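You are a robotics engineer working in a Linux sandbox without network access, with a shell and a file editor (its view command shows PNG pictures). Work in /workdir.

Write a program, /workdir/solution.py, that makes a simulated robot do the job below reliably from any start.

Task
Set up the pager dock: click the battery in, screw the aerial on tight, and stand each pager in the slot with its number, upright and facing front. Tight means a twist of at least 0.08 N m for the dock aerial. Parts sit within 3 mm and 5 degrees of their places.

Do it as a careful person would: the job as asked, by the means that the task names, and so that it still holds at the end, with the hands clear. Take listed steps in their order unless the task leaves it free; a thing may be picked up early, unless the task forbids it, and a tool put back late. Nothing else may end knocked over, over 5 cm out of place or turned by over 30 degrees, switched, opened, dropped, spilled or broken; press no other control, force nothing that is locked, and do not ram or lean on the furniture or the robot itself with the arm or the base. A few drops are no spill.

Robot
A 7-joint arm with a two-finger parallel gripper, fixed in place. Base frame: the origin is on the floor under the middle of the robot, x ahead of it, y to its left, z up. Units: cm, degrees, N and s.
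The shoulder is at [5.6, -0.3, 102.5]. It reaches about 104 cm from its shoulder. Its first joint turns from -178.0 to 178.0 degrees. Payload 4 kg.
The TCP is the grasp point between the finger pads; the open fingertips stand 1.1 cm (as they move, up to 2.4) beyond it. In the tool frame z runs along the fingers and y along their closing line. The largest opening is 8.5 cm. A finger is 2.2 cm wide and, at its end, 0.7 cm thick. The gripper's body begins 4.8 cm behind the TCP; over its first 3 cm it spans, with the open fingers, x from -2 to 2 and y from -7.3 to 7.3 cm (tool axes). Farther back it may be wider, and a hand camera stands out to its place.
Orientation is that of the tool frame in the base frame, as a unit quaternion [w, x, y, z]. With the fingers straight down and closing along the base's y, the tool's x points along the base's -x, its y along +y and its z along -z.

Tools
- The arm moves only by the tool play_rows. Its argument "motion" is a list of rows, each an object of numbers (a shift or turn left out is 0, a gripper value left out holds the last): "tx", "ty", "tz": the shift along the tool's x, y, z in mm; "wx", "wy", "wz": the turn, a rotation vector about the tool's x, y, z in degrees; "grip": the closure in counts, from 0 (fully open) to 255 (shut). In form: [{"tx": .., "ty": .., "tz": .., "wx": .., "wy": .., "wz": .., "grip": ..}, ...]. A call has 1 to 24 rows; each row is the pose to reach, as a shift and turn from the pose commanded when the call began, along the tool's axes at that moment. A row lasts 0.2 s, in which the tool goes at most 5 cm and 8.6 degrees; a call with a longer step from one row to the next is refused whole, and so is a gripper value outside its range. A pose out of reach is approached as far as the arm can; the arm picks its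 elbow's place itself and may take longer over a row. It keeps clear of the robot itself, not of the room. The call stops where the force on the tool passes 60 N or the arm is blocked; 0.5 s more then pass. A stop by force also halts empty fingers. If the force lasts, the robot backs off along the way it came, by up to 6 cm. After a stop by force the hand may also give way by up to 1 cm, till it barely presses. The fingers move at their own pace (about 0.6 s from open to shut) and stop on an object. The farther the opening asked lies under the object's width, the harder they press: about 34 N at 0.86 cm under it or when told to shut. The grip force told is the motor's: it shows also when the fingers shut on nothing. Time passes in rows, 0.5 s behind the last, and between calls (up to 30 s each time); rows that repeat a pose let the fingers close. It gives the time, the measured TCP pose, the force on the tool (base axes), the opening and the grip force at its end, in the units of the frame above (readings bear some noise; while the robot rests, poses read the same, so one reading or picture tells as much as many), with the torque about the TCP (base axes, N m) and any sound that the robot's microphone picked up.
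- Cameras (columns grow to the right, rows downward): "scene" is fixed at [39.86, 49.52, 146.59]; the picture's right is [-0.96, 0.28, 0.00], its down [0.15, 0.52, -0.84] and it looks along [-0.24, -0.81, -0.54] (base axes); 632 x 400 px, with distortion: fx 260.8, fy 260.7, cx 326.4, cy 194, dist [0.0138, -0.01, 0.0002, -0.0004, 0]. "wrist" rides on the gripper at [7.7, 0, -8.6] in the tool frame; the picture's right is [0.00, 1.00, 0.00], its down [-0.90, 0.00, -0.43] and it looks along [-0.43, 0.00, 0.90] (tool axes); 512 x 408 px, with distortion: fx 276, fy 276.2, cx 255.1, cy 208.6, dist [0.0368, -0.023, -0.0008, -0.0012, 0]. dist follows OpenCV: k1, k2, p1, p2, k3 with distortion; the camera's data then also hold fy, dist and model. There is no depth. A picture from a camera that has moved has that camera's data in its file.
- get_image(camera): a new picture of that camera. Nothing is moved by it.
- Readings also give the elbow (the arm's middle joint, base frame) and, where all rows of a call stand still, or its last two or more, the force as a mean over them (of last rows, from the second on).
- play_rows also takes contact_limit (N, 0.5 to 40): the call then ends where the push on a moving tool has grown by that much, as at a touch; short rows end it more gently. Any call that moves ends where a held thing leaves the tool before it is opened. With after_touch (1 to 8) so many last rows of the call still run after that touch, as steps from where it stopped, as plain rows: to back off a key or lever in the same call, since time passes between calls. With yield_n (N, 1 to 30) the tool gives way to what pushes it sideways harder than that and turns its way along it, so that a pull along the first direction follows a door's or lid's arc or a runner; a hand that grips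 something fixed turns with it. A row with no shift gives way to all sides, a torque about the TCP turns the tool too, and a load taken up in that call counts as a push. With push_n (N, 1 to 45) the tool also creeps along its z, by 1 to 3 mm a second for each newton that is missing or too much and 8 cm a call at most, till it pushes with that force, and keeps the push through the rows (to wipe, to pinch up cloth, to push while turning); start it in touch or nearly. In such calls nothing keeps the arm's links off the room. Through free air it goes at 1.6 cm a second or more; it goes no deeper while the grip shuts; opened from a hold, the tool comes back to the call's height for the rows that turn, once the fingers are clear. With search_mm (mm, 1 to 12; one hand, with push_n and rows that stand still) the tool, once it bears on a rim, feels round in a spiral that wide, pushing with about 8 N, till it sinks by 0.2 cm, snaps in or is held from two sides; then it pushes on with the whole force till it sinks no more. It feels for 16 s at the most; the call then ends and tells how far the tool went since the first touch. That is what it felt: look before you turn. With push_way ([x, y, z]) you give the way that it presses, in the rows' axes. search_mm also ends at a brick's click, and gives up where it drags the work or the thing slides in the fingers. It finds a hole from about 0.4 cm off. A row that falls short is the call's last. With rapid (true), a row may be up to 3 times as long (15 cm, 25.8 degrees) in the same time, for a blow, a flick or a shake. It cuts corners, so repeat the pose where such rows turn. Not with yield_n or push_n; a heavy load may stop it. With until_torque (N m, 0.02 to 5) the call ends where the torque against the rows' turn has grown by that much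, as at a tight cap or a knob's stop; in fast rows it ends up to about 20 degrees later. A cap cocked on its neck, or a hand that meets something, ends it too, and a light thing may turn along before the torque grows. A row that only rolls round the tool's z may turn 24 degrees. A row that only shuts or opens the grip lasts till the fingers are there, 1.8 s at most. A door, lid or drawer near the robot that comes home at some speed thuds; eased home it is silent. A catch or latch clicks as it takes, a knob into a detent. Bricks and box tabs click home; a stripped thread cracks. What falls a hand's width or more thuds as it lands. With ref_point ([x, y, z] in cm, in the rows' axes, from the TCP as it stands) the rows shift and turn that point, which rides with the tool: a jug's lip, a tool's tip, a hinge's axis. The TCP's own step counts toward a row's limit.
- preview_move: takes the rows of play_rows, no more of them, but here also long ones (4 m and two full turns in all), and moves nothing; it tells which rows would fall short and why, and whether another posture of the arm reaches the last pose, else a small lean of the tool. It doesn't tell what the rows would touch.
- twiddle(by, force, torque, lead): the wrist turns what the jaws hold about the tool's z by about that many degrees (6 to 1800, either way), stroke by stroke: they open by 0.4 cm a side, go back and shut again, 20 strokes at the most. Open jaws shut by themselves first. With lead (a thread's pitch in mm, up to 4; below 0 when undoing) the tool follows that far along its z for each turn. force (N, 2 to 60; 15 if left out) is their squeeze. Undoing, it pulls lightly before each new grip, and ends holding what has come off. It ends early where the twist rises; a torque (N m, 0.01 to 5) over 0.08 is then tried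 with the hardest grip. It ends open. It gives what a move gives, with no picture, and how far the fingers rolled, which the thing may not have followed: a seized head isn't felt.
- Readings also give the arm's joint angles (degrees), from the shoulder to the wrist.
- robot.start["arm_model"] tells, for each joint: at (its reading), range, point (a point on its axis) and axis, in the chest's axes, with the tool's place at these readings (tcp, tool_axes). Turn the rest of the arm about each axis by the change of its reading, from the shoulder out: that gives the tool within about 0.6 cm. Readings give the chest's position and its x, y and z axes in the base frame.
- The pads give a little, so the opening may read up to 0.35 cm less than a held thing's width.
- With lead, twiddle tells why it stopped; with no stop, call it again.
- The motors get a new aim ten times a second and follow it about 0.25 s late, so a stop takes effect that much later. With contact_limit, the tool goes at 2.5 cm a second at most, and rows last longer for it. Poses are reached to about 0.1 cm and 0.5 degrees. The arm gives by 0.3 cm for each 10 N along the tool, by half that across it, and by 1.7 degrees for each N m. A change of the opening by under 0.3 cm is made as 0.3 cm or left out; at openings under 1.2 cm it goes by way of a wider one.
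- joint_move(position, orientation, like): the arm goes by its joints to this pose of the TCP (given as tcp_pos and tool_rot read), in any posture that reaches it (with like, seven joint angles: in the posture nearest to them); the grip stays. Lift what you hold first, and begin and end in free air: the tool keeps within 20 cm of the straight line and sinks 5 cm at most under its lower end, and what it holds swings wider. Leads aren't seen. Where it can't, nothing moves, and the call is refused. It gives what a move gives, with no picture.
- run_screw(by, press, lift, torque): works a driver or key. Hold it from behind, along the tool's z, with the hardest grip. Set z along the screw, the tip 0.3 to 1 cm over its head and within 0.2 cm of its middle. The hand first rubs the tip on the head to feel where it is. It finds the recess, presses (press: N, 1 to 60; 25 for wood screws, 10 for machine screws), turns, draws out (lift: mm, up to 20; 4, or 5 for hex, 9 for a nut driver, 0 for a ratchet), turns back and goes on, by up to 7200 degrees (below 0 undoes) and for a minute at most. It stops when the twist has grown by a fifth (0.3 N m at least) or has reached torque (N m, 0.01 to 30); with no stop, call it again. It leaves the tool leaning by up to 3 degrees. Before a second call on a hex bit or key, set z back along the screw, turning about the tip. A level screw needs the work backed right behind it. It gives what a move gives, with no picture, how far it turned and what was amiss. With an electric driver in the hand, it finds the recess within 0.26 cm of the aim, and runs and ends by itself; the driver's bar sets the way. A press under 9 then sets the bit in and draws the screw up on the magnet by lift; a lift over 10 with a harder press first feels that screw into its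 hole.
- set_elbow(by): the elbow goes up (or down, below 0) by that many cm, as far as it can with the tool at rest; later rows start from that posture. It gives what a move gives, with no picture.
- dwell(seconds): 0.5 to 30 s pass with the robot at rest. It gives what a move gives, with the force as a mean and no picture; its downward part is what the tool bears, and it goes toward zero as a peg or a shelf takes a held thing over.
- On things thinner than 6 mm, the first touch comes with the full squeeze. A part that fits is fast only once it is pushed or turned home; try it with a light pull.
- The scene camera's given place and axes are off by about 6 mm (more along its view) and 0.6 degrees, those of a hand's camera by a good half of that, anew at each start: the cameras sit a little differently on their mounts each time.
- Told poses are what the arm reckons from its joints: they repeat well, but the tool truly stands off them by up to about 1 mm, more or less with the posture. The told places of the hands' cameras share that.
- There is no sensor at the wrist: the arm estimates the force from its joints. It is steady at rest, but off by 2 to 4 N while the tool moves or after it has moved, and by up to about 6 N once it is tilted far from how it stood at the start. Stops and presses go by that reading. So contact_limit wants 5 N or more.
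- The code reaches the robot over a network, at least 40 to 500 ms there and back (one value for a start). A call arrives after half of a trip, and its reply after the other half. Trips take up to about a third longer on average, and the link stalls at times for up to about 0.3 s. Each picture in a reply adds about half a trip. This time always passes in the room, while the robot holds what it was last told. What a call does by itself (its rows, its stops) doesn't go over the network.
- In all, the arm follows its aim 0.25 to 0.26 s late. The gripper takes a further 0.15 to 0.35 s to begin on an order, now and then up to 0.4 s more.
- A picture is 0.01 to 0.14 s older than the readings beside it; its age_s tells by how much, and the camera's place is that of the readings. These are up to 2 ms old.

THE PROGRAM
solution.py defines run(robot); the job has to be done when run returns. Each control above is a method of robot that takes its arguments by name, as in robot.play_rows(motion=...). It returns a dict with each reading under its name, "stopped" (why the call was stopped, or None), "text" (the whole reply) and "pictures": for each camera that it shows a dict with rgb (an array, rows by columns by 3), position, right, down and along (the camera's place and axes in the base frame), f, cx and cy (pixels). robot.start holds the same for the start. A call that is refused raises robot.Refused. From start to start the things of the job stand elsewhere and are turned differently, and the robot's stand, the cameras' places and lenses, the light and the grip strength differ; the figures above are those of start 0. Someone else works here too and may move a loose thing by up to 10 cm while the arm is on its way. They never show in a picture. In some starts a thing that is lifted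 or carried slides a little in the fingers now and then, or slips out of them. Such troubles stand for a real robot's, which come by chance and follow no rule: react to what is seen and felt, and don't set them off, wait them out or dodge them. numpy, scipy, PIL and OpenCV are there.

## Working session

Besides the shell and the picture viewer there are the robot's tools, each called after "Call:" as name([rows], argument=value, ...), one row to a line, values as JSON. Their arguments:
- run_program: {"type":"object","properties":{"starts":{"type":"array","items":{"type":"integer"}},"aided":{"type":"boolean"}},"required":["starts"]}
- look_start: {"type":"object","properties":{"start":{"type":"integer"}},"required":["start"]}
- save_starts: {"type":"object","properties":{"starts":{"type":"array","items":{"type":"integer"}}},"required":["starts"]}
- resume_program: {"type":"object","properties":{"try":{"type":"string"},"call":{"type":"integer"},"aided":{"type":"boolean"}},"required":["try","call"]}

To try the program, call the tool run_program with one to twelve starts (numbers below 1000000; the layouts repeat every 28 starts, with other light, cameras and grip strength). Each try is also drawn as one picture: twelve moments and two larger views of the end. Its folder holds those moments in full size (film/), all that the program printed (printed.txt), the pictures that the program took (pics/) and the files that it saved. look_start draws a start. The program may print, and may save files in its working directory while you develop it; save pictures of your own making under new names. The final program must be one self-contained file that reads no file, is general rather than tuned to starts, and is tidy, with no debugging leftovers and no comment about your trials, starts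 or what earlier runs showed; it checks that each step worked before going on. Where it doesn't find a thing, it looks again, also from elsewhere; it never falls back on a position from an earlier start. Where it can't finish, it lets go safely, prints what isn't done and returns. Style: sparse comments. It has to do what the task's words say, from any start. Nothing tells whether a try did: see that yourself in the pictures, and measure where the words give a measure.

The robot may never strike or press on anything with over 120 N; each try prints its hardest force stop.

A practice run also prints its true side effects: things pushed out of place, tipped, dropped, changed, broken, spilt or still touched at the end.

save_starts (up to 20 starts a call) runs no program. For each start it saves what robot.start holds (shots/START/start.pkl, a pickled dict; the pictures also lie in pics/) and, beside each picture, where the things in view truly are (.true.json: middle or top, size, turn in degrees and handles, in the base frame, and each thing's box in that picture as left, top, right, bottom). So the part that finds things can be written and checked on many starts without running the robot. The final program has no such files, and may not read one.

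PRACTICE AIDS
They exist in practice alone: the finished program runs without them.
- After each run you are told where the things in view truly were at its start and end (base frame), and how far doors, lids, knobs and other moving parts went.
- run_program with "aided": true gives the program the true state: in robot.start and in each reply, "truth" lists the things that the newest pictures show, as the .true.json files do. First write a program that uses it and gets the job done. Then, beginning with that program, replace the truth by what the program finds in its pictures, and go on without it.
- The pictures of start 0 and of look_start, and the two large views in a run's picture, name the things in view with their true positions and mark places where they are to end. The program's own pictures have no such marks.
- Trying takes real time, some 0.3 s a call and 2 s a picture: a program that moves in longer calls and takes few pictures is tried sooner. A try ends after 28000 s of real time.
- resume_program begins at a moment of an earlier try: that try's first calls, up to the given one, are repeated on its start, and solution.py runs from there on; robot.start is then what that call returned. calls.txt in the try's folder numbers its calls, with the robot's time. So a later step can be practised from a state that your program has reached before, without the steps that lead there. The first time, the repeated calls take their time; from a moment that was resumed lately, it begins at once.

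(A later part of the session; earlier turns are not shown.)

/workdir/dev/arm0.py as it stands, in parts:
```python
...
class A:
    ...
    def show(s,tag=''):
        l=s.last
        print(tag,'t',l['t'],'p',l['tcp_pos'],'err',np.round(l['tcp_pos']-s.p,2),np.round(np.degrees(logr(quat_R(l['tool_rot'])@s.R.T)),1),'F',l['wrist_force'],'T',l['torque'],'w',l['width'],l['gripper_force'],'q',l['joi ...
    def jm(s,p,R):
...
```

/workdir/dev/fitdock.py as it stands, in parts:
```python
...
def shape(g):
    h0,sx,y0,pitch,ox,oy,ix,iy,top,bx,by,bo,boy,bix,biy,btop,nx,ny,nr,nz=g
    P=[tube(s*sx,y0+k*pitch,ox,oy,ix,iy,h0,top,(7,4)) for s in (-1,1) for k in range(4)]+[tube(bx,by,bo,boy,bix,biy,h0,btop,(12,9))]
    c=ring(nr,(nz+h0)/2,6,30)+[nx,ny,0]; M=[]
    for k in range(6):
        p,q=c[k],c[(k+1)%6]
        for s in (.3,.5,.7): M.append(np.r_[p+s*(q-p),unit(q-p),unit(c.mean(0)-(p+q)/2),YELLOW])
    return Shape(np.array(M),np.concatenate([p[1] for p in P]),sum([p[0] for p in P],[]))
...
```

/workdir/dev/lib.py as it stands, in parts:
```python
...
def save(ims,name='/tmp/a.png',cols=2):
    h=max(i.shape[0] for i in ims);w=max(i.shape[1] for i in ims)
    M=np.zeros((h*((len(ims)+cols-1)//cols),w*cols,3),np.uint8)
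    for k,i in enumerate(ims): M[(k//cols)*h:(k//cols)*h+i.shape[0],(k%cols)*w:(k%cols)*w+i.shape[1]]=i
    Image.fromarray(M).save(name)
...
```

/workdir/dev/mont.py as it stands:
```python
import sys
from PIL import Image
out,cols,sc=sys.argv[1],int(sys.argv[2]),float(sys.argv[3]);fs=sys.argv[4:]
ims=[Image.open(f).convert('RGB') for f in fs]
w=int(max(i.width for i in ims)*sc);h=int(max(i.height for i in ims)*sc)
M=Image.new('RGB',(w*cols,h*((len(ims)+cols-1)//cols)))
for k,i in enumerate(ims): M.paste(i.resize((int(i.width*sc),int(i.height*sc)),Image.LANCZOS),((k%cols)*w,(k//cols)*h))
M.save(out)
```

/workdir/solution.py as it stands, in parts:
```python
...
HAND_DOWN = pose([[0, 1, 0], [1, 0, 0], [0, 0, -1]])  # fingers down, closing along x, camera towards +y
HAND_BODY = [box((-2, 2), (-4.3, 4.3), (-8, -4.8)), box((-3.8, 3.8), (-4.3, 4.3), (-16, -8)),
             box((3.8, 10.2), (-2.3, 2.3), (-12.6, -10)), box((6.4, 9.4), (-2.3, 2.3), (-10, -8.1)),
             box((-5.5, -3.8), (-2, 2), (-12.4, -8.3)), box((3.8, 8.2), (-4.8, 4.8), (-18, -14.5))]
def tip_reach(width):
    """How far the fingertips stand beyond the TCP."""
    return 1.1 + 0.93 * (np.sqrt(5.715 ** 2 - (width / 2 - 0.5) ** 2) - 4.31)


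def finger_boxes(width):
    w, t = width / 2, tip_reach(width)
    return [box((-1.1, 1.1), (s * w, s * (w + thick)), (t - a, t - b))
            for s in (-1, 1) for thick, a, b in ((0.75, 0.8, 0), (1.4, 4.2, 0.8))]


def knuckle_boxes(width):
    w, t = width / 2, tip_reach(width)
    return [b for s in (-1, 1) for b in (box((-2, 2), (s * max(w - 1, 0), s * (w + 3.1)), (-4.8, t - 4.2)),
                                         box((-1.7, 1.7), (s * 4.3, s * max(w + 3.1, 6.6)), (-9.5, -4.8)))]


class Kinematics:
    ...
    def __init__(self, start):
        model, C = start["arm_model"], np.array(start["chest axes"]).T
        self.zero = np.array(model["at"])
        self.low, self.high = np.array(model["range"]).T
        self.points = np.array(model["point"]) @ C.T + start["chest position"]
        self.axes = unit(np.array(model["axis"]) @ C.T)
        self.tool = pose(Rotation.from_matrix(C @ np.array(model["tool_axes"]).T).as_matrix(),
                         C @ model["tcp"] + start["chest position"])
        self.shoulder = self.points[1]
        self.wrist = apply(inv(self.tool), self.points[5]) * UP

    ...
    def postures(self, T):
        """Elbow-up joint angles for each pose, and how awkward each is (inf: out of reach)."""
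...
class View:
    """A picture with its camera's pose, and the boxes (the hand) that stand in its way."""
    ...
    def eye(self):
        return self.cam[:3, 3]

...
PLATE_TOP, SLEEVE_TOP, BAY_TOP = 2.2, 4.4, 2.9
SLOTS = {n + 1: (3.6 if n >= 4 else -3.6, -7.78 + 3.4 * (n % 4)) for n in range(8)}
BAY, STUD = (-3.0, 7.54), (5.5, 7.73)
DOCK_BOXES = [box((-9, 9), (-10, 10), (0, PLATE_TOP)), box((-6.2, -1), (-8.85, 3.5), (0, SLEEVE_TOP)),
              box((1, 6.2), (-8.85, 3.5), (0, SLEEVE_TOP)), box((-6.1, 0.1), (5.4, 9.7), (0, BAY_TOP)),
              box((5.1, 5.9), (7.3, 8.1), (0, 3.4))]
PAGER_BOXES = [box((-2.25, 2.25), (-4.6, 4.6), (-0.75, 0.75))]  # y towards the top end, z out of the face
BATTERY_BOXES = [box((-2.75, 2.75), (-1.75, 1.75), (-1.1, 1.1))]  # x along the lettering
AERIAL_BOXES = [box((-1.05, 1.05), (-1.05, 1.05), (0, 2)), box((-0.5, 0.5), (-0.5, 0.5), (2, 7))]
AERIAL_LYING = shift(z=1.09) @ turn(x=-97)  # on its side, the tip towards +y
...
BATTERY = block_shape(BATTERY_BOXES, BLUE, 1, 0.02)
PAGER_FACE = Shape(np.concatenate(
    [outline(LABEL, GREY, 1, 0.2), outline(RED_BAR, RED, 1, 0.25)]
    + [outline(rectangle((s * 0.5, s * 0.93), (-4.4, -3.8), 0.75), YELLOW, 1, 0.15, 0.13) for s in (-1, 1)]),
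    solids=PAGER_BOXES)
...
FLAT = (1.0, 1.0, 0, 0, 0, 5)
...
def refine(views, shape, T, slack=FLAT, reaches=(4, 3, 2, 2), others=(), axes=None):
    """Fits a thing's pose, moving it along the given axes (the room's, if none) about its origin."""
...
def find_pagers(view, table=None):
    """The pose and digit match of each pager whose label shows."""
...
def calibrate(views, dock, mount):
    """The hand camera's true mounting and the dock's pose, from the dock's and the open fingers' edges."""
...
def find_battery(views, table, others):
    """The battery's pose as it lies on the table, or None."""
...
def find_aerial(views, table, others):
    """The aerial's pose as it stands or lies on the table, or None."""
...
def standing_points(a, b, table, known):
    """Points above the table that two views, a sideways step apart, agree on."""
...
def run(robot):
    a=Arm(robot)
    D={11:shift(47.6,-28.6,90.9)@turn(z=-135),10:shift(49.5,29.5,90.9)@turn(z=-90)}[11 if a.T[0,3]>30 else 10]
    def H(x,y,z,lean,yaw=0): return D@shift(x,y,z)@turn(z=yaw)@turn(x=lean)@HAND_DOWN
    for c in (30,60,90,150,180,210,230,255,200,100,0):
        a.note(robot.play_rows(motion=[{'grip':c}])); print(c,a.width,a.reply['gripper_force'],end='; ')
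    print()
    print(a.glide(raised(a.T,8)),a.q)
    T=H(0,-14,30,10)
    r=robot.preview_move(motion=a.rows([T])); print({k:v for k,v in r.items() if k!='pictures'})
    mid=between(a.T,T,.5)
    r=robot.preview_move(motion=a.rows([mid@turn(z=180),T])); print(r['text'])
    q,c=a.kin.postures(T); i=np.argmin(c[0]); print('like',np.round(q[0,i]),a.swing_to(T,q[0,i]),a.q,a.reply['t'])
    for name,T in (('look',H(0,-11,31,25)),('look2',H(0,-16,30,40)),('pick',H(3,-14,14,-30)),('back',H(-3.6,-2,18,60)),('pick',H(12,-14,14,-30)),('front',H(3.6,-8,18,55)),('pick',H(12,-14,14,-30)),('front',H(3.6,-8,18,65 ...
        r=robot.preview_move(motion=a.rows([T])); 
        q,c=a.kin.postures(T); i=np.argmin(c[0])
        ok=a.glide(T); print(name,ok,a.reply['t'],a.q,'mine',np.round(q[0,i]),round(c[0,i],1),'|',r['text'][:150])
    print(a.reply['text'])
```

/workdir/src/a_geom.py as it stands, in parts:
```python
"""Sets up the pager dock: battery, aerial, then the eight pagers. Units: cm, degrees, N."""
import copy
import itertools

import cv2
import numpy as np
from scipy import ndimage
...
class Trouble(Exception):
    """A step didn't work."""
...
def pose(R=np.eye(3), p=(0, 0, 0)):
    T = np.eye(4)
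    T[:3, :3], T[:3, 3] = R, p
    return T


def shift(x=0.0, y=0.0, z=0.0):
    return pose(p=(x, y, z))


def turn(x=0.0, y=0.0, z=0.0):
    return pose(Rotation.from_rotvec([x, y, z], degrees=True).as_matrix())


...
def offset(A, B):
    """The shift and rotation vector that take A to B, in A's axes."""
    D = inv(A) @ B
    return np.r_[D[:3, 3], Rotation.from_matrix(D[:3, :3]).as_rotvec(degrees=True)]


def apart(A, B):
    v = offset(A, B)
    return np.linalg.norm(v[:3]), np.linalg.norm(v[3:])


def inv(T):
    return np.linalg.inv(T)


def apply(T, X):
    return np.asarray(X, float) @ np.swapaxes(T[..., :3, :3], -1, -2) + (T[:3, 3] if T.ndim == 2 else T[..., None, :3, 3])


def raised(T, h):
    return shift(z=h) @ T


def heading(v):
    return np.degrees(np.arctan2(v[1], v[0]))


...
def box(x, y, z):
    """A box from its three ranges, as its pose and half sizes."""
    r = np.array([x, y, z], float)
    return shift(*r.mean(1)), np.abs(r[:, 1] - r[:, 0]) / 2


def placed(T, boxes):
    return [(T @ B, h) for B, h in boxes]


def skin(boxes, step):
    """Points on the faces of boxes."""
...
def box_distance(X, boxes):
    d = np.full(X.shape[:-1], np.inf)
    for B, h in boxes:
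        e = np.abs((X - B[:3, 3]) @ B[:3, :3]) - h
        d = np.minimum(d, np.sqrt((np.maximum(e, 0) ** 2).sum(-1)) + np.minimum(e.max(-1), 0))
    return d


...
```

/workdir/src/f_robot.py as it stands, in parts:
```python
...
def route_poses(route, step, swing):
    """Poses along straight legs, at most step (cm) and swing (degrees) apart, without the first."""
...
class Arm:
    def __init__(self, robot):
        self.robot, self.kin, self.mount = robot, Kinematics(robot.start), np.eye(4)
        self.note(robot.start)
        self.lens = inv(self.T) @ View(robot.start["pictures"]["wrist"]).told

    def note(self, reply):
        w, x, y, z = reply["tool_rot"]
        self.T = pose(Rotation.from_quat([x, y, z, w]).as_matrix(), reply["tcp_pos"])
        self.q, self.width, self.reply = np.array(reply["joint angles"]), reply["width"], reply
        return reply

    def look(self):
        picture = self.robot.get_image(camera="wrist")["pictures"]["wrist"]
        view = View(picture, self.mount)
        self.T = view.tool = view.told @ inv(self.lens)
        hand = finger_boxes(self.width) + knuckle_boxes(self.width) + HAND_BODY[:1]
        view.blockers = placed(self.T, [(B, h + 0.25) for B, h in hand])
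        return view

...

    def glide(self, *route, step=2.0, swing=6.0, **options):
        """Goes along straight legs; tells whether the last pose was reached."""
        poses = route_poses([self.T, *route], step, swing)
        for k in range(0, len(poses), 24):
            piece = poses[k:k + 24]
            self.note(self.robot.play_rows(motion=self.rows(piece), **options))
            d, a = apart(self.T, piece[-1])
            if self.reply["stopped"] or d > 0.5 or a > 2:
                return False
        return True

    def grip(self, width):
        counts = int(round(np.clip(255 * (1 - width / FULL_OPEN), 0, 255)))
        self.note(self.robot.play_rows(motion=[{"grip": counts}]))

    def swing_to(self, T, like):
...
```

View /workdir/runs/007_start11/film.png

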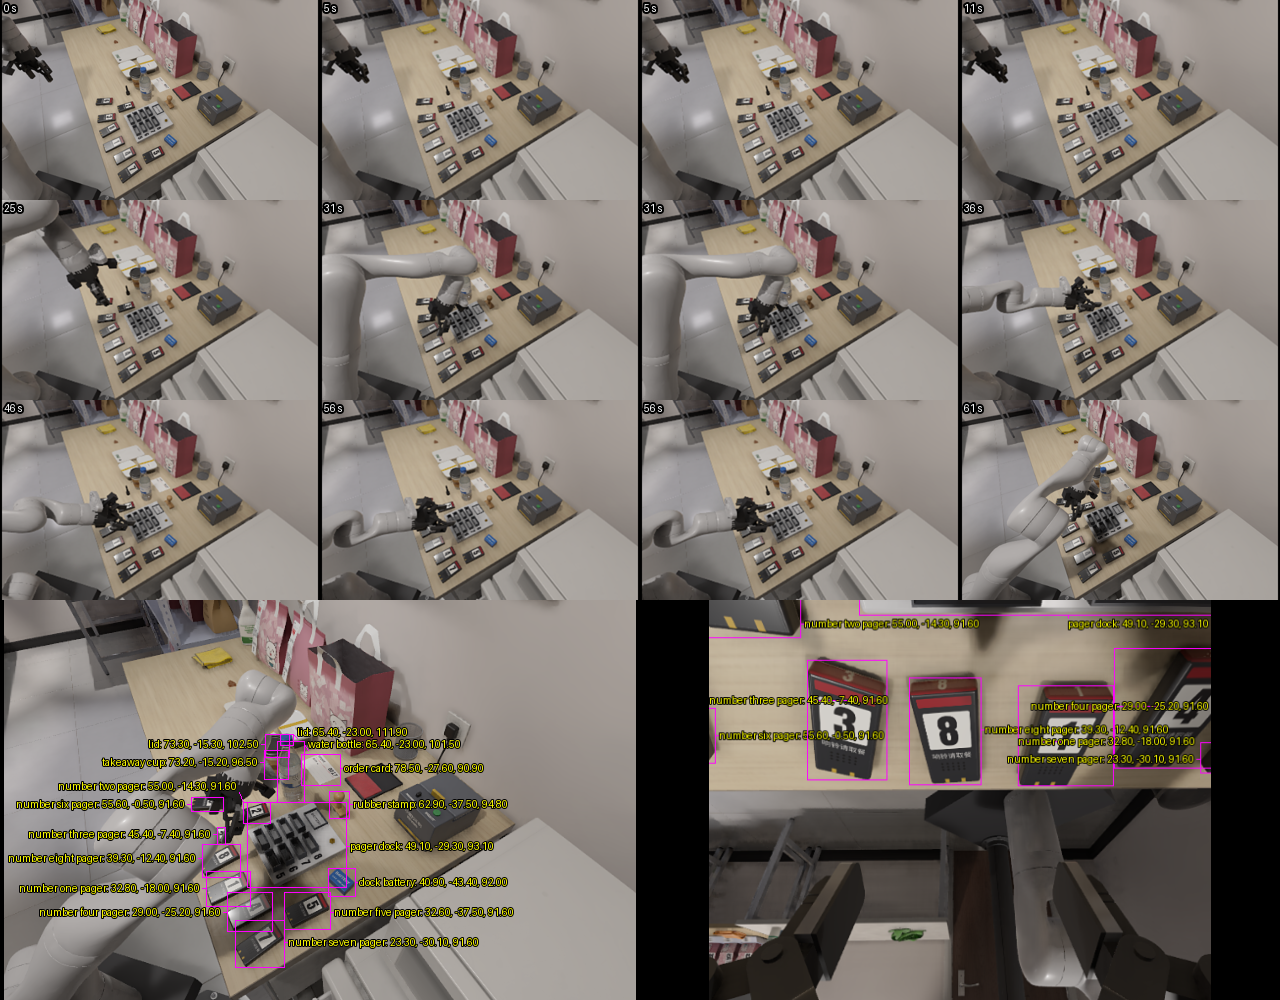

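```bash
cd /workdir && df -h . | tail -1 && python - <<'EOF'
s=open('src/a_geom.py').read()
s=s.replace("import copy\nimport itertools\n","import copy\nimport functools\nimport itertools\nfrom collections import namedtuple\n")
open('src/a_geom.py','w').write(s)
s=open('src/f_robot.py').read()
s=s.replace('''    def glide(''','''    def reaches(self, route):
        poses = route_poses([self.T, *route], 100, 100)
        return not self.robot.preview_move(motion=self.rows(poses)).get("would fall short")

    def glide(''')
open('src/f_robot.py','w').write(s)
EOF
cat > src/g_world.py <<'EOF'
# ---------------------------------------------------------------- what is known of the table

Grasp = namedtuple("Grasp", "G width cost final")  # G: the tool's pose in the part's frame
SPARE = 1.3  # how much wider than a part the fingers open
AMPLE = 3.0


def pinches(frame, width, level, spots, leans, cost=0.0, final=lambda lean: False):
    """Grasps that close along the frame's x and come from its +z side, the fingertips down to the level."""
    grasps = []
    for (k, y), lean, flip in itertools.product(enumerate(spots), leans, (0, 180)):
        corner = 1.1 * np.sin(np.radians(lean))
        tips = frame @ shift(0, y - corner, level + abs(corner)) @ turn(x=-lean) @ HAND_DOWN @ turn(z=flip)
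        grasps.append(Grasp(tips @ shift(z=-tip_reach(width)), width, cost + 0.3 * k + abs(lean) / 40, final(lean)))
    return grasps


class Part:
    def __init__(self, name, boxes, grasps, rests, seats):
        self.name, self.boxes, self.grasps, self.rests, self.seats = name, boxes, grasps, rests, seats
        self.points = skin(boxes, 0.75)
        self.T, self.seated = None, False


def pager(number):
    over, slot = turn(y=180), shift(*SLOTS[number], PLATE_TOP + 4.6) @ turn(x=90)
    grasps = pinches(np.eye(4), 4.5, -0.55, (1.5, 3.0, 0.2), (25, 30, 35, 40, 45, 55), final=lambda lean: True)
    grasps += pinches(np.eye(4), 4.5, -0.55, (0, 2.5, -2.5), (0, 15, -15, -30, -45))
    grasps += pinches(over, 4.5, -0.55, (1.5, 3.0, -2), (0, 20, -20, 30, 40, 50, 60))
    grasps += [g for s in (90, -90) for g in pinches(turn(y=s), 1.5, -0.3, (2.0,), (0, 30, 45, 60), 1.0)]
    part = Part(f"pager {number}", PAGER_BOXES, grasps, [shift(z=0.75), shift(z=0.75) @ over, shift(z=4.6) @ turn(x=90)], [slot])
    part.number = number
    return part


def battery():
    grasps = []
    for yaw, width in ((0, 5.5), (90, 3.5)):
        grasps += pinches(turn(z=yaw), width, -0.2, (0,), (0,), final=lambda lean: True)
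        for side in (0, 180):
            grasps += pinches(turn(x=side) @ turn(z=yaw), width, -0.8, (0,), (0, 30, -30, 45, -45, 60, -60), 0.2)
    rests = [shift(z=1.1), shift(z=1.75) @ turn(x=90), shift(z=1.75) @ turn(x=-90)]
    return Part("battery", BATTERY_BOXES, grasps, rests, [shift(*BAY, PLATE_TOP + 1.1)])


def aerial():
    spins = [turn(z=a) for a in range(0, 360, 30)]
    grasps = [g for R in spins[:6] for g in pinches(R, 2.2, 0.5, (0,), (0,), final=lambda lean: True)]
    grasps += pinches(turn(x=90), 2.2, -0.8, (1.8, 1.2), (0, -20, 25, 35, 45, 55, 65))
    grasps += [g for R in spins[:6] for g in pinches(R, 2.2, 0.3, (0,), (25, -25))]
    return Part("aerial", AERIAL_BOXES, grasps, [np.eye(4), AERIAL_LYING], [shift(*STUD, 3.2) @ R for R in spins])


@functools.lru_cache(None)
def hand_points(width):
    """Points on the hand and the wrist, and the margin that each is to keep."""
    wrist = [box((-4.5, 4.5), (-4.5, 4.5), (-36, -16))]
    groups = ((finger_boxes(width), 0.6, 0.1), (knuckle_boxes(width), 1.1, 0.25), (HAND_BODY, 1.3, 0.5), (wrist, 2.3, 0.8))
    points = [skin(boxes, step) for boxes, step, _ in groups]
    margins = np.repeat([g[2] for g in groups], [len(p) for p in points])
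    points = np.concatenate(points)
    outer = box_distance(points, [b for g in groups for b in g[0]]) > -0.05
    return points[outer], margins[outer]


class World:
    def __init__(self, unknown_below):
        self.unknown_below, self.table, self.dock, self.clutter, self.top = unknown_below, None, None, None, None
        self.battery, self.aerial = battery(), aerial()
        self.pagers = {n: pager(n) for n in SLOTS}
        self.parts = [self.battery, self.aerial, *self.pagers.values()]

    def solids(self, *skip):
        groups = [placed(p.T, p.boxes) for p in self.parts if p.T is not None and p not in skip]
        return groups + ([placed(self.dock, DOCK_BOXES)] if self.dock is not None else [])

    def boxes(self, *skip):
        return [b for group in self.solids(*skip) for b in group]

    def map_clutter(self, points):
        """Whatever stands above the table counts as solid down to it."""
        size = (140, 140, 48)
        self.corner = np.r_[self.dock[:2, 3] - 70, self.table]
        points = points[box_distance(points, self.boxes()) > 1.2]
        if len(points):
            points = points[cKDTree(points).query_ball_point(points, 1.0, return_length=True) >= 12]
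        cells = np.round(points - self.corner).astype(int)
        cells = cells[((cells >= 0) & (cells < size)).all(1)]
        height = np.zeros(size[:2])
        np.maximum.at(height, (cells[:, 0], cells[:, 1]), cells[:, 2] + 1)
        height[0, 0] = 1
        self.clutter = ndimage.distance_transform_edt(np.arange(size[2]) >= height[..., None]).astype(np.float32)
        self.unknown_below = -np.inf

    def distance(self, X, *skip):
        """From points to the nearest thing on the table."""
        flat = X.reshape(-1, 3)
        d = np.minimum(flat[:, 2] - self.unknown_below, 3 * AMPLE)
        if self.clutter is not None:
            d = np.minimum(d, ndimage.map_coordinates(self.clutter, (flat - self.corner).T, order=1, mode="nearest") - 1.5)
        for boxes in self.solids(*skip):
            reach = np.linalg.norm(boxes[0][1]) + 2 * AMPLE + 2
            near = np.flatnonzero(((flat - boxes[0][0][:3, 3]) ** 2).sum(1) < reach ** 2)
            d[near] = np.minimum(d[near], box_distance(flat[near], boxes))
        return d.reshape(X.shape[:-1])

    def room(self, poses, width, *skip, load=None):
        """The clearance that the hand, with its load of points, has to spare at each pose."""
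        points, margins = hand_points(round(width, 1))
        if load is not None:
            points, margins = np.r_[points, load], np.r_[margins, np.zeros(len(load))]
        X = apply(np.reshape(poses, (-1, 4, 4)), points)
        spare = self.distance(X, *skip) - margins
        if self.table is not None:
            above = X[..., 2] - self.table - margins
            spare = np.minimum(spare, np.where((margins > 0.2) | (above < 0), above, AMPLE))
        return spare.min(1)


class Planner:
    """Chooses grasps, and resting places on the way where one grasp won't do."""
    HOVER = 7.0

    def __init__(self, world, kin):
        self.world, self.kin = world, kin

    def strain(self, poses):
        """How awkward each pose is for the arm (inf: out of reach, or a link meets something)."""
        q, cost = self.kin.postures(poses)
        best = cost.argmin(1)
        rows = np.arange(len(best))
        links = self.kin.links(q[rows, best])[1]
        return np.where(self.world.distance(links[:, 4:16]).min(1) > 6, cost[rows, best], np.inf)

    def rate(self, part, T, grasps):
        """The cost of coming down on, or leaving, the part at T with each grasp."""
        poses = np.array([T @ g.G for g in grasps]).reshape(-1, 4, 4)
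        cost = np.where(poses[:, 2, 2] < -0.25, 0.0, np.inf)
        live = np.flatnonzero(np.isfinite(cost))
        if len(live):
            cost[live] = np.maximum(self.strain(poses[live]), self.strain(raised(poses[live], self.HOVER)))
        for width in {g.width for g in grasps}:
            for opening, h in ((width + SPARE, 0), (width, 0), (width + SPARE, 2), (width + SPARE, 4.5), (width + SPARE, self.HOVER)):
                live = [i for i, g in enumerate(grasps) if g.width == width and cost[i] < 6]
                if live:
                    room = self.world.room(raised(poses[live], h), opening, part)
                    cost[live] += np.where(room > 0, np.maximum(0, 1 - room / 0.8) * 0.7, np.inf)
        return np.where(cost < 6, cost, np.inf)

    def spots(self, part, rest):
        """Free places where the part can rest on the table, the handiest first."""
        world = self.world
        low, high = world.top.min(0), world.top.max(0)
        xy = [p for p in itertools.product(np.arange(low[0], high[0], 3.0), np.arange(low[1], high[1], 3.0))
              if cv2.pointPolygonTest(world.top, p, True) > 2]
        facing = heading(world.dock[:3, 0])
        poses = np.array([shift(*p, world.table) @ turn(z=facing + a) @ rest for p in xy for a in range(0, 360, 30)])
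        X = apply(poses, skin(part.boxes, 2.3))
        room = world.distance(X, part).min(1)
        outside = -np.array([min(cv2.pointPolygonTest(world.top, tuple(p), True) for p in x[::3, :2]) for x in X])
        effort = np.array([np.dot(apart(part.T, S), (0.03, 0.004)) for S in poses]) + np.maximum(0, 1 - room / 4)
        return [(effort[i], poses[i]) for i in np.argsort(effort) if room[i] > 1.5 and outside[i] < 0.5]

    def next_move(self, part):
        """The grasp to take now, and the part's next pose: in its seat (True) or on the table (False)."""
        grasps, bias = part.grasps, np.array([g.cost for g in part.grasps])
        here = self.rate(part, part.T, grasps) + bias
        finals = [i for i, g in enumerate(grasps) if g.final]
        seats = [self.world.dock @ S for S in part.seats]
        there = np.full((len(seats), len(grasps)), np.inf)
        there[:, finals] = [self.rate(part, S, [grasps[i] for i in finals]) for S in seats]
        k, i = np.unravel_index((here + there).argmin(), there.shape)
        direct = here[i] + there[k, i]
        if direct < 5.5:
            return grasps[i], seats[k], True
        there = there.min(0) + bias
        if not np.isfinite(here).any() or not np.isfinite(there).any():
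            raise Trouble(f"no room for the hand at the {part.name} or its place")
        last = [j for j in np.argsort(there)[:12] if np.isfinite(there[j])]
        best = (direct + 2, grasps[i], seats[k], True)
        for rest in part.rests:
            def fitting(order):
                return [j for j in order if (rest @ grasps[j].G)[2, 2] < -0.35][:12]

            first, then = fitting(np.argsort(here)[:np.isfinite(here).sum()]), fitting(last)
            hits = 0
            for effort, S in self.spots(part, rest)[:400] if first and then else ():
                onward = (self.rate(part, S, [grasps[j] for j in then]) + there[then]).min()
                if np.isfinite(onward):
                    cost = self.rate(part, S, [grasps[j] for j in first]) + here[first] + onward + effort
                    best = min(best, (cost.min(), grasps[first[cost.argmin()]], S, False), key=lambda b: b[0])
                    hits += np.isfinite(cost.min())
                if hits >= 25:
                    break
            if hits:
                break
        if not np.isfinite(best[0]):
            raise Trouble(f"found no way to turn the {part.name} for its place")
        return best[1:]


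EOF
cat > src/h_job.py <<'EOF'
# ---------------------------------------------------------------- the job

CAMERA_DOWN = turn(x=180)  # looking down, the picture's top towards +y


class Job:
    def __init__(self, robot):
        self.arm = Arm(robot)
        self.world = World(self.arm.T[2, 3] - 3)
        self.plan = Planner(self.world, self.arm.kin)
        self.held, self.hold = None, None

    # ------------------------------------------------------------ moving about

    def room(self, poses):
        load = None if self.held is None else apply(inv(self.hold), self.held.points)
        room = self.world.room(poses, self.arm.width, self.held, load=load)
        if self.world.table is not None:
            points = hand_points(round(self.arm.width, 1))[0] if load is None else load
            room = np.minimum(room, apply(np.reshape(poses, (-1, 4, 4)), points)[..., 2].min(1) - self.world.table)
        return room

    def clear(self, A, B, least):
        return self.room([A] + route_poses([A, B], 1.0, 3.0)).min() >= least

    def travel(self, target, then=None):
        """Goes to the target over whatever is in the way; False if there is no way."""
        arm = self.arm
        low, ends = min(arm.T[2, 3], target[2, 3]), np.minimum(self.room([arm.T, target]), 0) - 0.1
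        if ends[1] < -0.3:
            return False
        routes = []
        for h in (0, 2, 4, 7, 10, 14, 19, 25, 32):
            A, B = [raised(T, max(0, low + h - T[2, 3])) for T in (arm.T, target)]
            if not (self.clear(arm.T, A, ends[0] - 0.3) and self.clear(B, target, ends[1])):
                break
            routes.append((A, B))
            if self.clear(A, B, 1.0):
                if arm.reaches([A, B, target] + ([] if then is None else [then])) and arm.glide(A, B, target):
                    return self.ease_elbow()
                if apart(arm.T, A)[0] > h + 1:
                    return False
                break
        for h in (0, 5, 10, 16, 24, 32):
            A, B = [raised(T, max(0, low + h - T[2, 3])) for T in (arm.T, target)]
            if self.room([B])[0] > 2.5 and self.clear(B, target, ends[1]) and self.clear(arm.T, A, ends[0] - 0.3):
                if self.room([A])[0] > 2.5 and arm.glide(A) and self.change_posture(B, target if then is None else then):
                    return arm.glide(target)
        return False

    def change_posture(self, T, onward):
        arm = self.arm
        (q, _), cost = arm.kin.postures(np.array([T, onward]))
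        cost = cost.sum(0) + np.abs(q - arm.q).max(1) / 200
        for i in np.argsort(cost)[:min(6, np.isfinite(cost).sum())]:
            poses, links = arm.kin.links(np.linspace(arm.q, q[i], 60))
            sink = min(arm.T[2, 3], T[2, 3]) - poses[:, 2, 3].min()
            if sink < 4.5 and self.room(poses).min() > 2 and self.world.distance(links[:, 4:]).min() > 6:
                if arm.swing_to(T, q[i]):
                    return True
        return False

    def ease_elbow(self):
        if abs(self.arm.q[2]) > 45:
            self.arm.note(self.arm.robot.set_elbow(by=12))
        return True

    def look_at(self, spot, distance, yaw=0, tilt=10):
        """A picture of the spot from about that distance and side, or None."""
        facing = heading(self.world.dock[:3, 0])
        options = sorted(itertools.product((0, 4, 9, 15), (0, 25, -25, 55, -55), (0, -12, 12, -25)),
                         key=lambda o: o[0] / 4 + abs(o[1]) / 30 + abs(o[2]) / 15)
        poses = np.array([shift(*spot) @ turn(z=facing + yaw + a) @ turn(x=tilt + b) @ shift(z=distance + d) @ turn(x=-10)
                          @ CAMERA_DOWN @ inv(self.arm.lens) for d, a, b in options])
        usable = (self.plan.strain(poses) < 2) & (self.room(poses) > 2)
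        for T in poses[usable][:4]:
            if self.travel(T):
                return self.arm.look()
        return None

    # ------------------------------------------------------------ getting to know the table

    def find_dock(self):
        arm, world = self.arm, self.world
        seen = [T[:3, 3] for T, _ in find_pagers(View(arm.robot.start["pictures"]["wrist"]))]
        bearing = heading((np.mean(seen, 0) if seen else arm.T[:3, 3]) - arm.kin.shoulder)
        height = max(arm.T[2, 3] + 4, np.median(seen, 0)[2] + 35) if seen else arm.T[2, 3] + 13
        for side, lean in itertools.product((0, -25, 25, -55, 55, -90, 90), (35, 20)):
            T = shift(*arm.kin.shoulder[:2], height) @ turn(z=bearing + side - 90) @ shift(y=42) @ turn(x=lean) @ HAND_DOWN
            if not self.travel(T):
                continue
            view = arm.look()
            seen += [T[:3, 3] for T, _ in find_pagers(view)]
            dock = find_dock(view, np.median(seen, 0)[2] - 0.75) if seen else None
            if dock is not None:
                world.dock, world.table = dock, dock[2, 3]
                return view
        raise Trouble("the dock isn't to be seen")

    def sweep(self):
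        """Pairs of pictures, a step apart, from high above the dock and both its sides."""
        pairs = []
        for x in sorted((-20, -3, 12), key=lambda x: np.linalg.norm(apply(self.world.dock, (x, 0, 0)) - self.arm.T[:3, 3])):
            T = self.world.dock @ shift(x, -6, 43) @ CAMERA_DOWN @ inv(self.arm.lens)
            if self.travel(T):
                first = self.arm.look()
                if self.arm.glide(self.arm.T @ shift(y=4.5)):
                    pairs.append((first, self.arm.look()))
        return pairs

    def recalibrate(self, views):
        arm, world = self.arm, self.world
        mount, dock, share = calibrate(views, world.dock, arm.mount)
        if share < 0.4:
            raise Trouble("the pictures of the dock don't agree")
        arm.mount, world.dock, world.table = mount, dock, dock[2, 3]
        for view in views:
            view.cam = view.told @ mount

    def survey(self):
        world = self.world
        views = [self.find_dock()]
        pairs = self.sweep()
        views += [view for pair in pairs for view in pair]
        self.recalibrate(views)
        self.sort_pagers(views)
        world.battery.T = find_battery(views, world.table, world.boxes())
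        world.aerial.T = find_aerial(views, world.table, world.boxes())
        world.map_clutter(np.concatenate([standing_points(a, b, world.table, world.boxes()) for a, b in pairs]))
        world.top = cv2.convexHull(np.float32(skin(world.boxes(), 20)[:, :2]))[:, 0]
        middle = apply(world.dock, (0, 0, 3))
        close = [self.look_at(middle, 23, yaw, tilt) for yaw, tilt in ((40, 15), (0, -10), (-40, 15))]
        self.recalibrate(views + [view for view in close if view])
        self.sort_pagers(views)

    def sort_pagers(self, views):
        """Gives each pager whose label shows its pose."""
        world, groups = self.world, []
        for view in views:
            for T, digits in find_pagers(view, world.table):
                group = next((g for g in groups if apart(g[0][0], T)[0] < 2), None)
                if group is None:
                    groups.append(group := [])
                group.append((T, digits))
        if not groups:
            return
        scores = np.array([np.mean([digits for _, digits in g], 0) for g in groups])
        for i, n in zip(*linear_sum_assignment(-scores)):
            T = max(groups[i], key=lambda f: f[0][2, 2])[0]
            world.pagers[n + 1].T = refine(views, PAGER_FACE, T)[0]

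    # ------------------------------------------------------------ handling

    def refit(self, part, view):
        world = self.world
        others = world.boxes(part)
        T = part.T
        if part is world.aerial:
            return refine([view], aerial_shape, T, (1, 1, 0, 0, 0, 5 * (T[2, 2] < 0.5)), (8, 5, 3, 2), others)
        return refine([view], BATTERY if part is world.battery else PAGER_FACE, T, FLAT, (8, 5, 3, 2), others)

    def lower(self, target, force=6, step=0.25):
        return self.arm.glide(target, step=step, contact_limit=force)

    def pick(self, part, grasp):
        arm = self.arm
        if not self.travel(raised(part.T @ grasp.G, Planner.HOVER), part.T @ grasp.G):
            raise Trouble(f"no way to the {part.name}")
        arm.grip(grasp.width + SPARE)
        T, share = self.refit(part, arm.look())
        print(part.name, "refit", np.round(offset(part.T, T), 2), round(share, 2))
        if share < 0.5:
            raise Trouble(f"the {part.name} isn't where it was")
        part.T = T
        target = T @ grasp.G
        arm.glide(raised(target, 3))
        if not self.lower(target):
            raise Trouble(f"the fingers met something at the {part.name}")
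        arm.grip(0)
        print("grip", arm.width, arm.reply["gripper_force"], arm.reply["wrist_force"])
        self.held, self.hold = part, inv(T) @ arm.T
        arm.glide(raised(arm.T, 4), step=1)
        arm.look()

    def let_go(self, width, rise=Planner.HOVER):
        arm = self.arm
        self.held.T, self.held = arm.T @ inv(self.hold), None
        arm.grip(width + SPARE)
        arm.glide(raised(arm.T, rise), step=1)

    def put_down(self, part, grasp, S):
        target = S @ self.hold
        if not self.travel(raised(target, 3), target):
            raise Trouble(f"no way to put the {part.name} down")
        self.arm.look()
        self.lower(raised(target, -0.1), step=0.2)
        self.let_go(grasp.width)

    def fetch(self, part):
        """Takes the part so that it can go into its seat."""
        for _ in range(4):
            grasp, S, final = self.plan.next_move(part)
            self.pick(part, grasp)
            if final:
                return grasp, S
            self.put_down(part, grasp, S)
        raise Trouble(f"couldn't get hold of the {part.name} the right way")

    def offer(self, S, height):
        target = S @ self.hold
        if not self.travel(raised(target, height + 2), target):
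            raise Trouble(f"no way to the place of the {self.held.name}")
        self.arm.glide(raised(target, height), step=1)
        self.arm.look()
        return target

    def show(self, what):
        print(what, np.round(apply(inv(self.world.dock), (self.arm.T @ inv(self.hold))[:3, 3]), 2), self.arm.reply["wrist_force"], self.arm.reply["stopped"],
              [l for l in self.arm.reply["text"].split("\n") if l.split(":")[0] not in ("t", "tcp_pos", "tool_rot", "wrist_force", "joint angles", "elbow", "chest position", "chest axes")])

    def seat_battery(self):
        arm, part = self.arm, self.world.battery
        grasp, S = self.fetch(part)
        target = self.offer(S, 1.3)
        self.lower(raised(target, -0.3), step=0.1)
        self.show("battery down")
        arm.look()
        arm.note(arm.robot.play_rows(motion=[{}] * 16, push_n=30))
        self.show("battery pushed")
        arm.look()
        self.let_go(grasp.width)
        arm.look()

    def screw_aerial(self):
        arm, part = self.arm, self.world.aerial
        grasp, S = self.fetch(part)
        target = self.offer(S, 1.5)
        self.lower(raised(target, -1), step=0.1)
        self.show("aerial down")
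        arm.look()
        for _ in range(3):
            arm.note(arm.robot.twiddle(by=900, force=20, torque=0.13, lead=1.0))
            self.show("twiddle")
            arm.look()
        self.let_go(grasp.width)
        arm.look()

    def stand_pager(self, part):
        arm = self.arm
        grasp, S = self.fetch(part)
        target = self.offer(S, 2.8)
        self.lower(raised(target, -0.2), step=0.13)
        self.show(part.name)
        arm.look()
        self.let_go(grasp.width)
        arm.look()


def run(robot):
    job = Job(robot)
    job.survey()
    job.seat_battery()
    job.screw_aerial()
    for n in (4, 8, 3, 7, 2, 6, 1, 5):
        job.stand_pager(job.world.pagers[n])
EOF
cat > dev/tail.py <<'EOF'

# ---- dev recorder
import pickle as _p, sys as _s, time as _t, traceback as _tb
class _Rec:
    def __init__(s,r): s._r=r; s.start=r.start; s.Refused=r.Refused; s.log=[]
    def __getattr__(s,n):
        def f(**k):
            st=[x.name for x in _tb.extract_stack()[:-1]]; st=st[len(st)-st[::-1].index('run'):] if 'run' in st else st[-4:]
            try: r=getattr(s._r,n)(**k)
            except s.Refused as e: s.log.append((n,k,{'refused':str(e)},st,None)); raise
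            c=dict(r); c['pictures']={a:{x:y for x,y in p.items() if x!='rgb'} for a,p in r.get('pictures',{}).items()}
            j=_JOB[0] if _JOB else None
            state=j and n=='get_image' and dict(mount=j.arm.mount,lens=j.arm.lens,dock=j.world.dock,table=j.world.table,held=j.held and j.held.name,hold=j.hold,width=j.arm.width,parts={p.name:p.T for p in j.world.parts})
            s.log.append((n,k,c,st,state)); return r
        return f
_JOB=[]; _init=Job.__init__
def _i(s,r): _init(s,r); _JOB.append(s)
Job.__init__=_i
_run=run
def run(robot):
    r=_Rec(robot); t=_t.process_time()
    try: _run(r)
    except Exception: print(_tb.format_exc()[-600:])
    finally:
        st=dict(robot.start); st['pictures']={a:{x:y for x,y in p.items() if x!='rgb'} for a,p in st['pictures'].items()}
        _p.dump((st,r.log),open('log.pkl','wb')); print('cpu',round(_t.process_time()-t))
EOF
cat > dev/mk.sh <<'EOF'
#!/bin/sh
cd /workdir; cat src/[a-z]_*.py "$@" > solution.py; python -m py_compile solution.py && rm -rf __pycache__
EOF
chmod +x dev/mk.sh
cat > dev/x2.py <<'EOF'
def run(robot):
    job = Job(robot)
    job.survey()
    print('table',job.world.table,np.round(offset(np.eye(4),job.arm.mount),2))
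EOF
dev/mk.sh dev/x2.py dev/tail.py
```

```text
/dev/vda        252G  1.6G   80G   2% /
```

Call:
run_program(starts=[0,12], aided=true)

```text
start 0: the program ran to its end; ended at 39 s after 28 calls; force stops 0; side effects: none; picture: runs/008_start0/film.png
truly, at the start (base frame, cm): number six pager middle [42.1, -51.5, 91.6], turned 153.0 degrees; number three pager middle [28.9, -42.3, 91.6], turned 170.0 degrees; number eight pager middle [19.7, -43.7, 91.6], turned -173.0 degrees; number one pager middle [10.4, -41.7, 91.6], turned 178.0 degrees; number four pager middle [3.9, -43.9, 91.6], turned 179.0 degrees; number seven pager middle [-4.0, -42.0, 91.6], turned -180.0 degrees; number two pager middle [28.9, -57.8, 91.6], turned 177.0 degrees; number five pager middle [-2.4, -58.6, 91.6], turned -161.0 degrees; dock battery middle [-1.7, -68.9, 92.0], turned 171.0 degrees; dock aerial middle [34.2, -56.4, 94.4], turned 175.0 degrees; lid middle [30.0, -67.5, 111.9], turned 180.0 degrees; pager dock middle [14.0, -60.5, 93.1], turned 180.0 degrees; water bottle middle [30.0, -67.5, 101.5], turned 180.0 degrees; lid middle [41.0, -67.7, 102.5], turned 180.0 degrees
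truly, at the end (base frame, cm): number six pager middle [42.1, -51.5, 91.6], turned 153.0 degrees; number three pager middle [28.9, -42.3, 91.6], turned 170.0 degrees; number eight pager middle [19.7, -43.7, 91.6], turned -173.0 degrees; number one pager middle [10.4, -41.7, 91.6], turned 178.0 degrees; number four pager middle [3.9, -43.9, 91.6], turned 179.0 degrees; number seven pager middle [-4.0, -42.0, 91.6], turned -180.0 degrees; number two pager middle [28.9, -57.8, 91.6], turned 177.0 degrees; number five pager middle [-2.4, -58.6, 91.6], turned -161.0 degrees; dock battery middle [-1.7, -68.9, 92.0], turned 171.0 degrees; dock aerial middle [34.2, -56.4, 94.4], turned 175.0 degrees; pager dock middle [14.0, -60.5, 93.1], turned 180.0 degrees; water bottle middle [30.0, -67.5, 101.5], turned 180.0 degrees; lid middle [30.0, -67.5, 111.9], turned 180.0 degrees; rubber stamp middle [18.0, -76.0, 94.8], turned 180.0 degrees; lid middle [41.0, -67.7, 102.5], turned 180.0 degrees; takeaway cup middle [41.0, -67.5, 96.5], turned 180.0 degrees
truly, parts that move: microwave door turns from 0 (shut) to 100 (open) degrees: 0 at the start, 0 to 0 on the way, 0 at the end
table 90.81995972789107 [ 0.2  -0.23  0.5  -0.17  0.07  0.27]
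cpu 7

start 12: the program ran to its end; ended at 39 s after 33 calls; force stops 0; side effects: none; picture: runs/008_start12/film.png
truly, at the start (base frame, cm): number six pager middle [56.0, -11.6, 91.6], turned -146.0 degrees; number three pager middle [39.9, -13.6, 91.6], turned -121.0 degrees; number eight pager middle [33.9, -18.0, 91.6], turned -136.0 degrees; number one pager middle [28.4, -25.6, 91.6], turned -147.0 degrees; number four pager middle [20.6, -30.3, 91.6], turned -129.0 degrees; number seven pager middle [16.2, -38.5, 91.6], turned -124.0 degrees; number two pager middle [50.4, -23.2, 91.6], turned -141.0 degrees; number five pager middle [26.5, -46.8, 91.6], turned -127.0 degrees; dock battery middle [40.0, -53.8, 92.0], turned 76.0 degrees; dock aerial middle [46.5, -11.2, 94.4], turned -146.0 degrees; lid middle [58.3, -30.0, 111.9], turned -135.0 degrees; lid middle [66.2, -22.4, 102.5], turned -135.0 degrees; water bottle middle [58.3, -30.0, 101.5], turned -135.0 degrees
truly, at the end (base frame, cm): number six pager middle [56.0, -11.6, 91.6], turned -146.0 degrees; number three pager middle [39.9, -13.6, 91.6], turned -121.0 degrees; number eight pager middle [33.9, -18.0, 91.6], turned -136.0 degrees; number one pager middle [28.4, -25.6, 91.6], turned -147.0 degrees; number four pager middle [20.6, -30.3, 91.6], turned -129.0 degrees; number seven pager middle [16.2, -38.5, 91.6], turned -124.0 degrees; number two pager middle [50.4, -23.2, 91.6], turned -141.0 degrees; number five pager middle [26.5, -46.8, 91.6], turned -127.0 degrees; dock battery middle [40.0, -53.8, 92.0], turned 76.0 degrees; dock aerial middle [46.5, -11.2, 94.4], turned -146.0 degrees; pager dock middle [42.1, -36.4, 93.1], turned -135.0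 degrees; water bottle middle [58.3, -30.0, 101.5], turned -135.0 degrees; lid middle [58.3, -30.0, 111.9], turned -135.0 degrees; rubber stamp middle [55.9, -44.5, 94.8], turned -135.0 degrees; lid middle [66.2, -22.4, 102.5], turned -135.0 degrees; takeaway cup middle [66.1, -22.3, 96.5], turned -135.0 degrees
truly, parts that move: microwave door turns from 0 (shut) to 100 (open) degrees: 0 at the start, 0 to 0 on the way, 0 at the end
table 90.63112732062326 [ 0.16 -0.19  0.71  0.11  0.34 -0.14]
cpu 7
```

```bash
cd /workdir && cat >> dev/lib.py <<'EOF'
import os,json
def log_of(run):
    d=glob.glob(f'/workdir/runs/{run}*')[0] if not os.path.isdir(f'/workdir/runs/{run}') else f'/workdir/runs/{run}'
    st,L=pickle.load(open(d+'/log.pkl','rb'))
    for c,p in st['pictures'].items(): p['rgb']=np.array(Image.open(f'{d}/pics/000_{c}.png').convert('RGB'))
    fs=sorted(f for f in glob.glob(d+'/pics/*.png') if '/000_' not in f); k=0
    for n,a,r,stack,state in L:
        for c,p in r.get('pictures',{}).items():
            p['file']=fs[k]; p['rgb']=np.array(Image.open(fs[k]).convert('RGB')); k+=1
    return st,L
def views_of(run,final=True):
    st,L=log_of(run); V=[]
    S=[e for e in L if e[0]=='get_image' and 'wrist' in e[2].get('pictures',{})]
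    for n,a,r,stack,s in S:
        p=r['pictures']['wrist']; v=View(p,(S[-1][4] if final else s)['mount']); v.tool=v.told@inv(s['lens']); w=s['width']
        v.blockers=placed(v.tool,[(B,h+.25) for B,h in finger_boxes(w)+knuckle_boxes(w)+HAND_BODY[:1]])
        v.state,v.stack,v.file,v.truth=s,stack,p['file'],{t['name']:t for t in r.get('truth',[])}; V.append(v)
    return V
class Replay:
    class Refused(Exception): pass
    class End(BaseException): pass
    def __init__(s,run): s.start,s.L=log_of(run); s.k=0
    def __getattr__(s,n):
        def f(**k):
            if s.k>=len(s.L) or s.L[s.k][0]!=n: raise s.End(f'call {s.k+1}: {n}')
            r=s.L[s.k][2]; s.k+=1
            if 'refused' in r: raise s.Refused(r['refused'])
            return r
        return f
EOF
cat > /tmp/t.py <<'EOF'
exec(open('/workdir/dev/lib.py').read())
ims=[]
for run in ('008_start0','008_start12'):
    job=Job(Replay(run)); pts=[]
    mc=job.world.map_clutter
    job.world.map_clutter=lambda p:(pts.append(p),mc(p))
    job.survey(); w=job.world
    H=(w.clutter==0).sum(2); im=cv2.applyColorMap(np.uint8(np.clip(H*9,0,255)),cv2.COLORMAP_TURBO)[...,::-1].copy()
    im=cv2.resize(im.transpose(1,0,2)[::-1],None,fx=5,fy=5,interpolation=0)
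    f=lambda X:np.int32(np.c_[(X[:,0]-w.corner[0]+.5)*5,700-(X[:,1]-w.corner[1]+.5)*5])
    for B,h in w.boxes(): cv2.polylines(im,[cv2.convexHull(f(skin([(B,h)],50)))],True,(255,255,255))
    ims.append(im); print(len(pts[0]))
save(ims)
EOF
python /tmp/t.py; python dev/mont.py /tmp/b.png 4 0.75 runs/008_start12/pics/0[0-9][1-9]_wrist.png runs/008_start12/pics/0[1-9]0_wrist.png
```

```text
9669
8960
```

View /tmp/a.png

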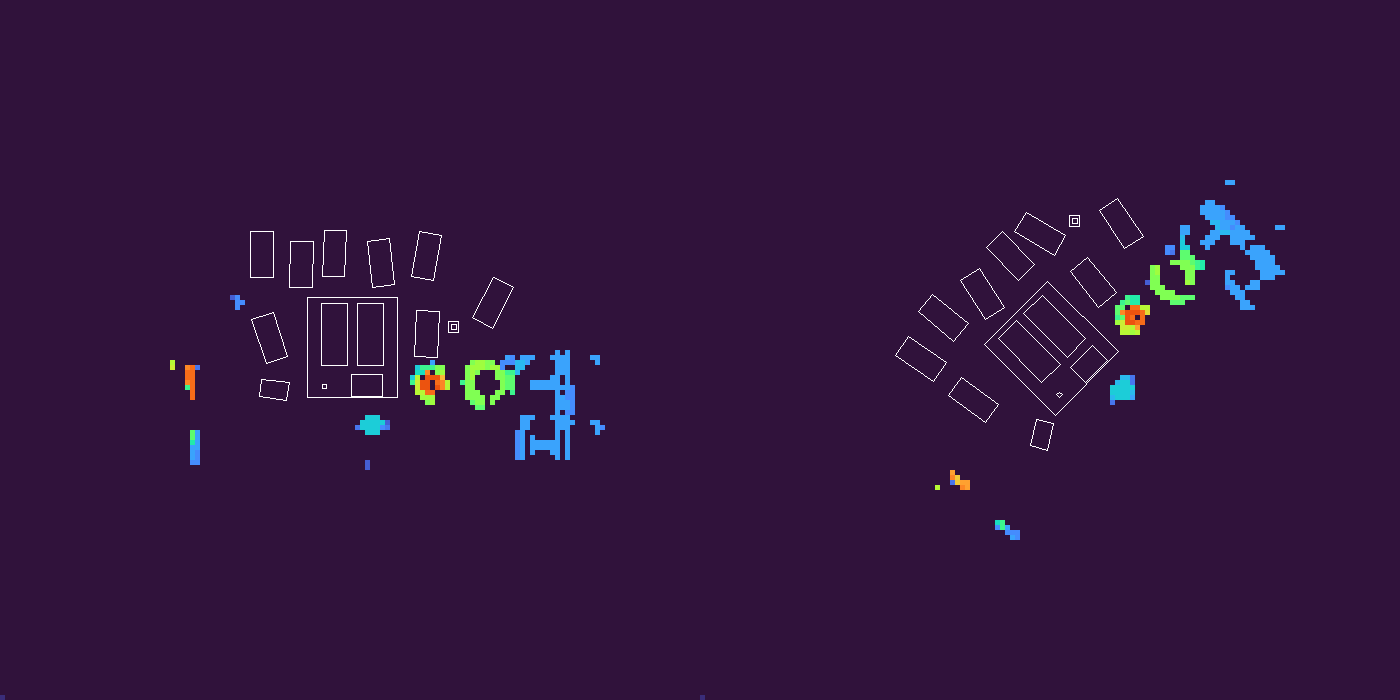

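View /tmp/b.png

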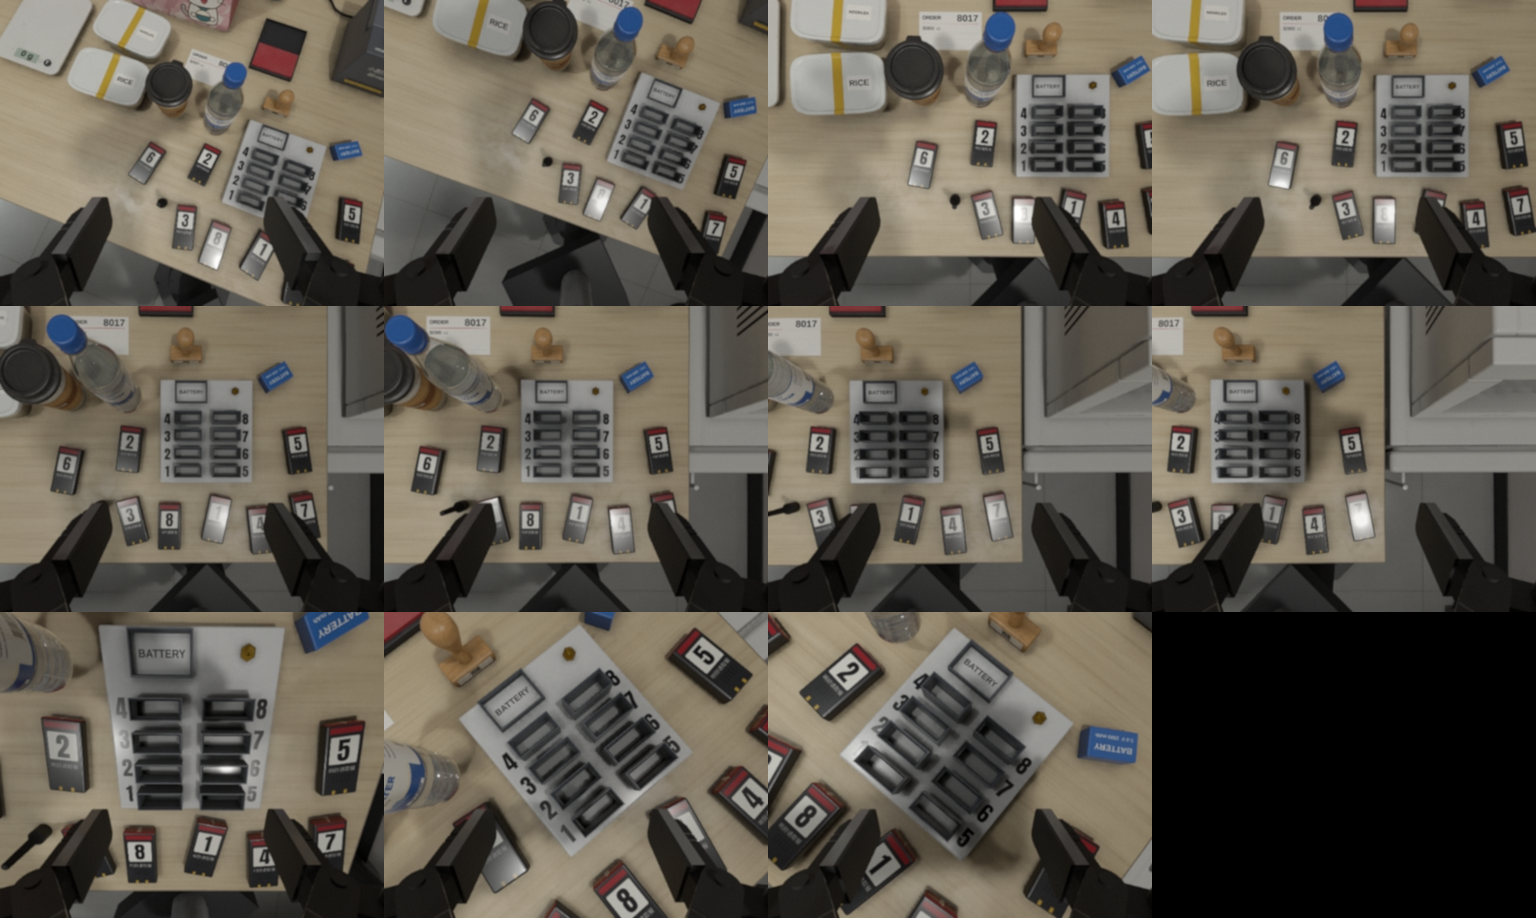

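```bash
cd /workdir && dev/mk.sh dev/tail.py
```

```text
(no output)
```

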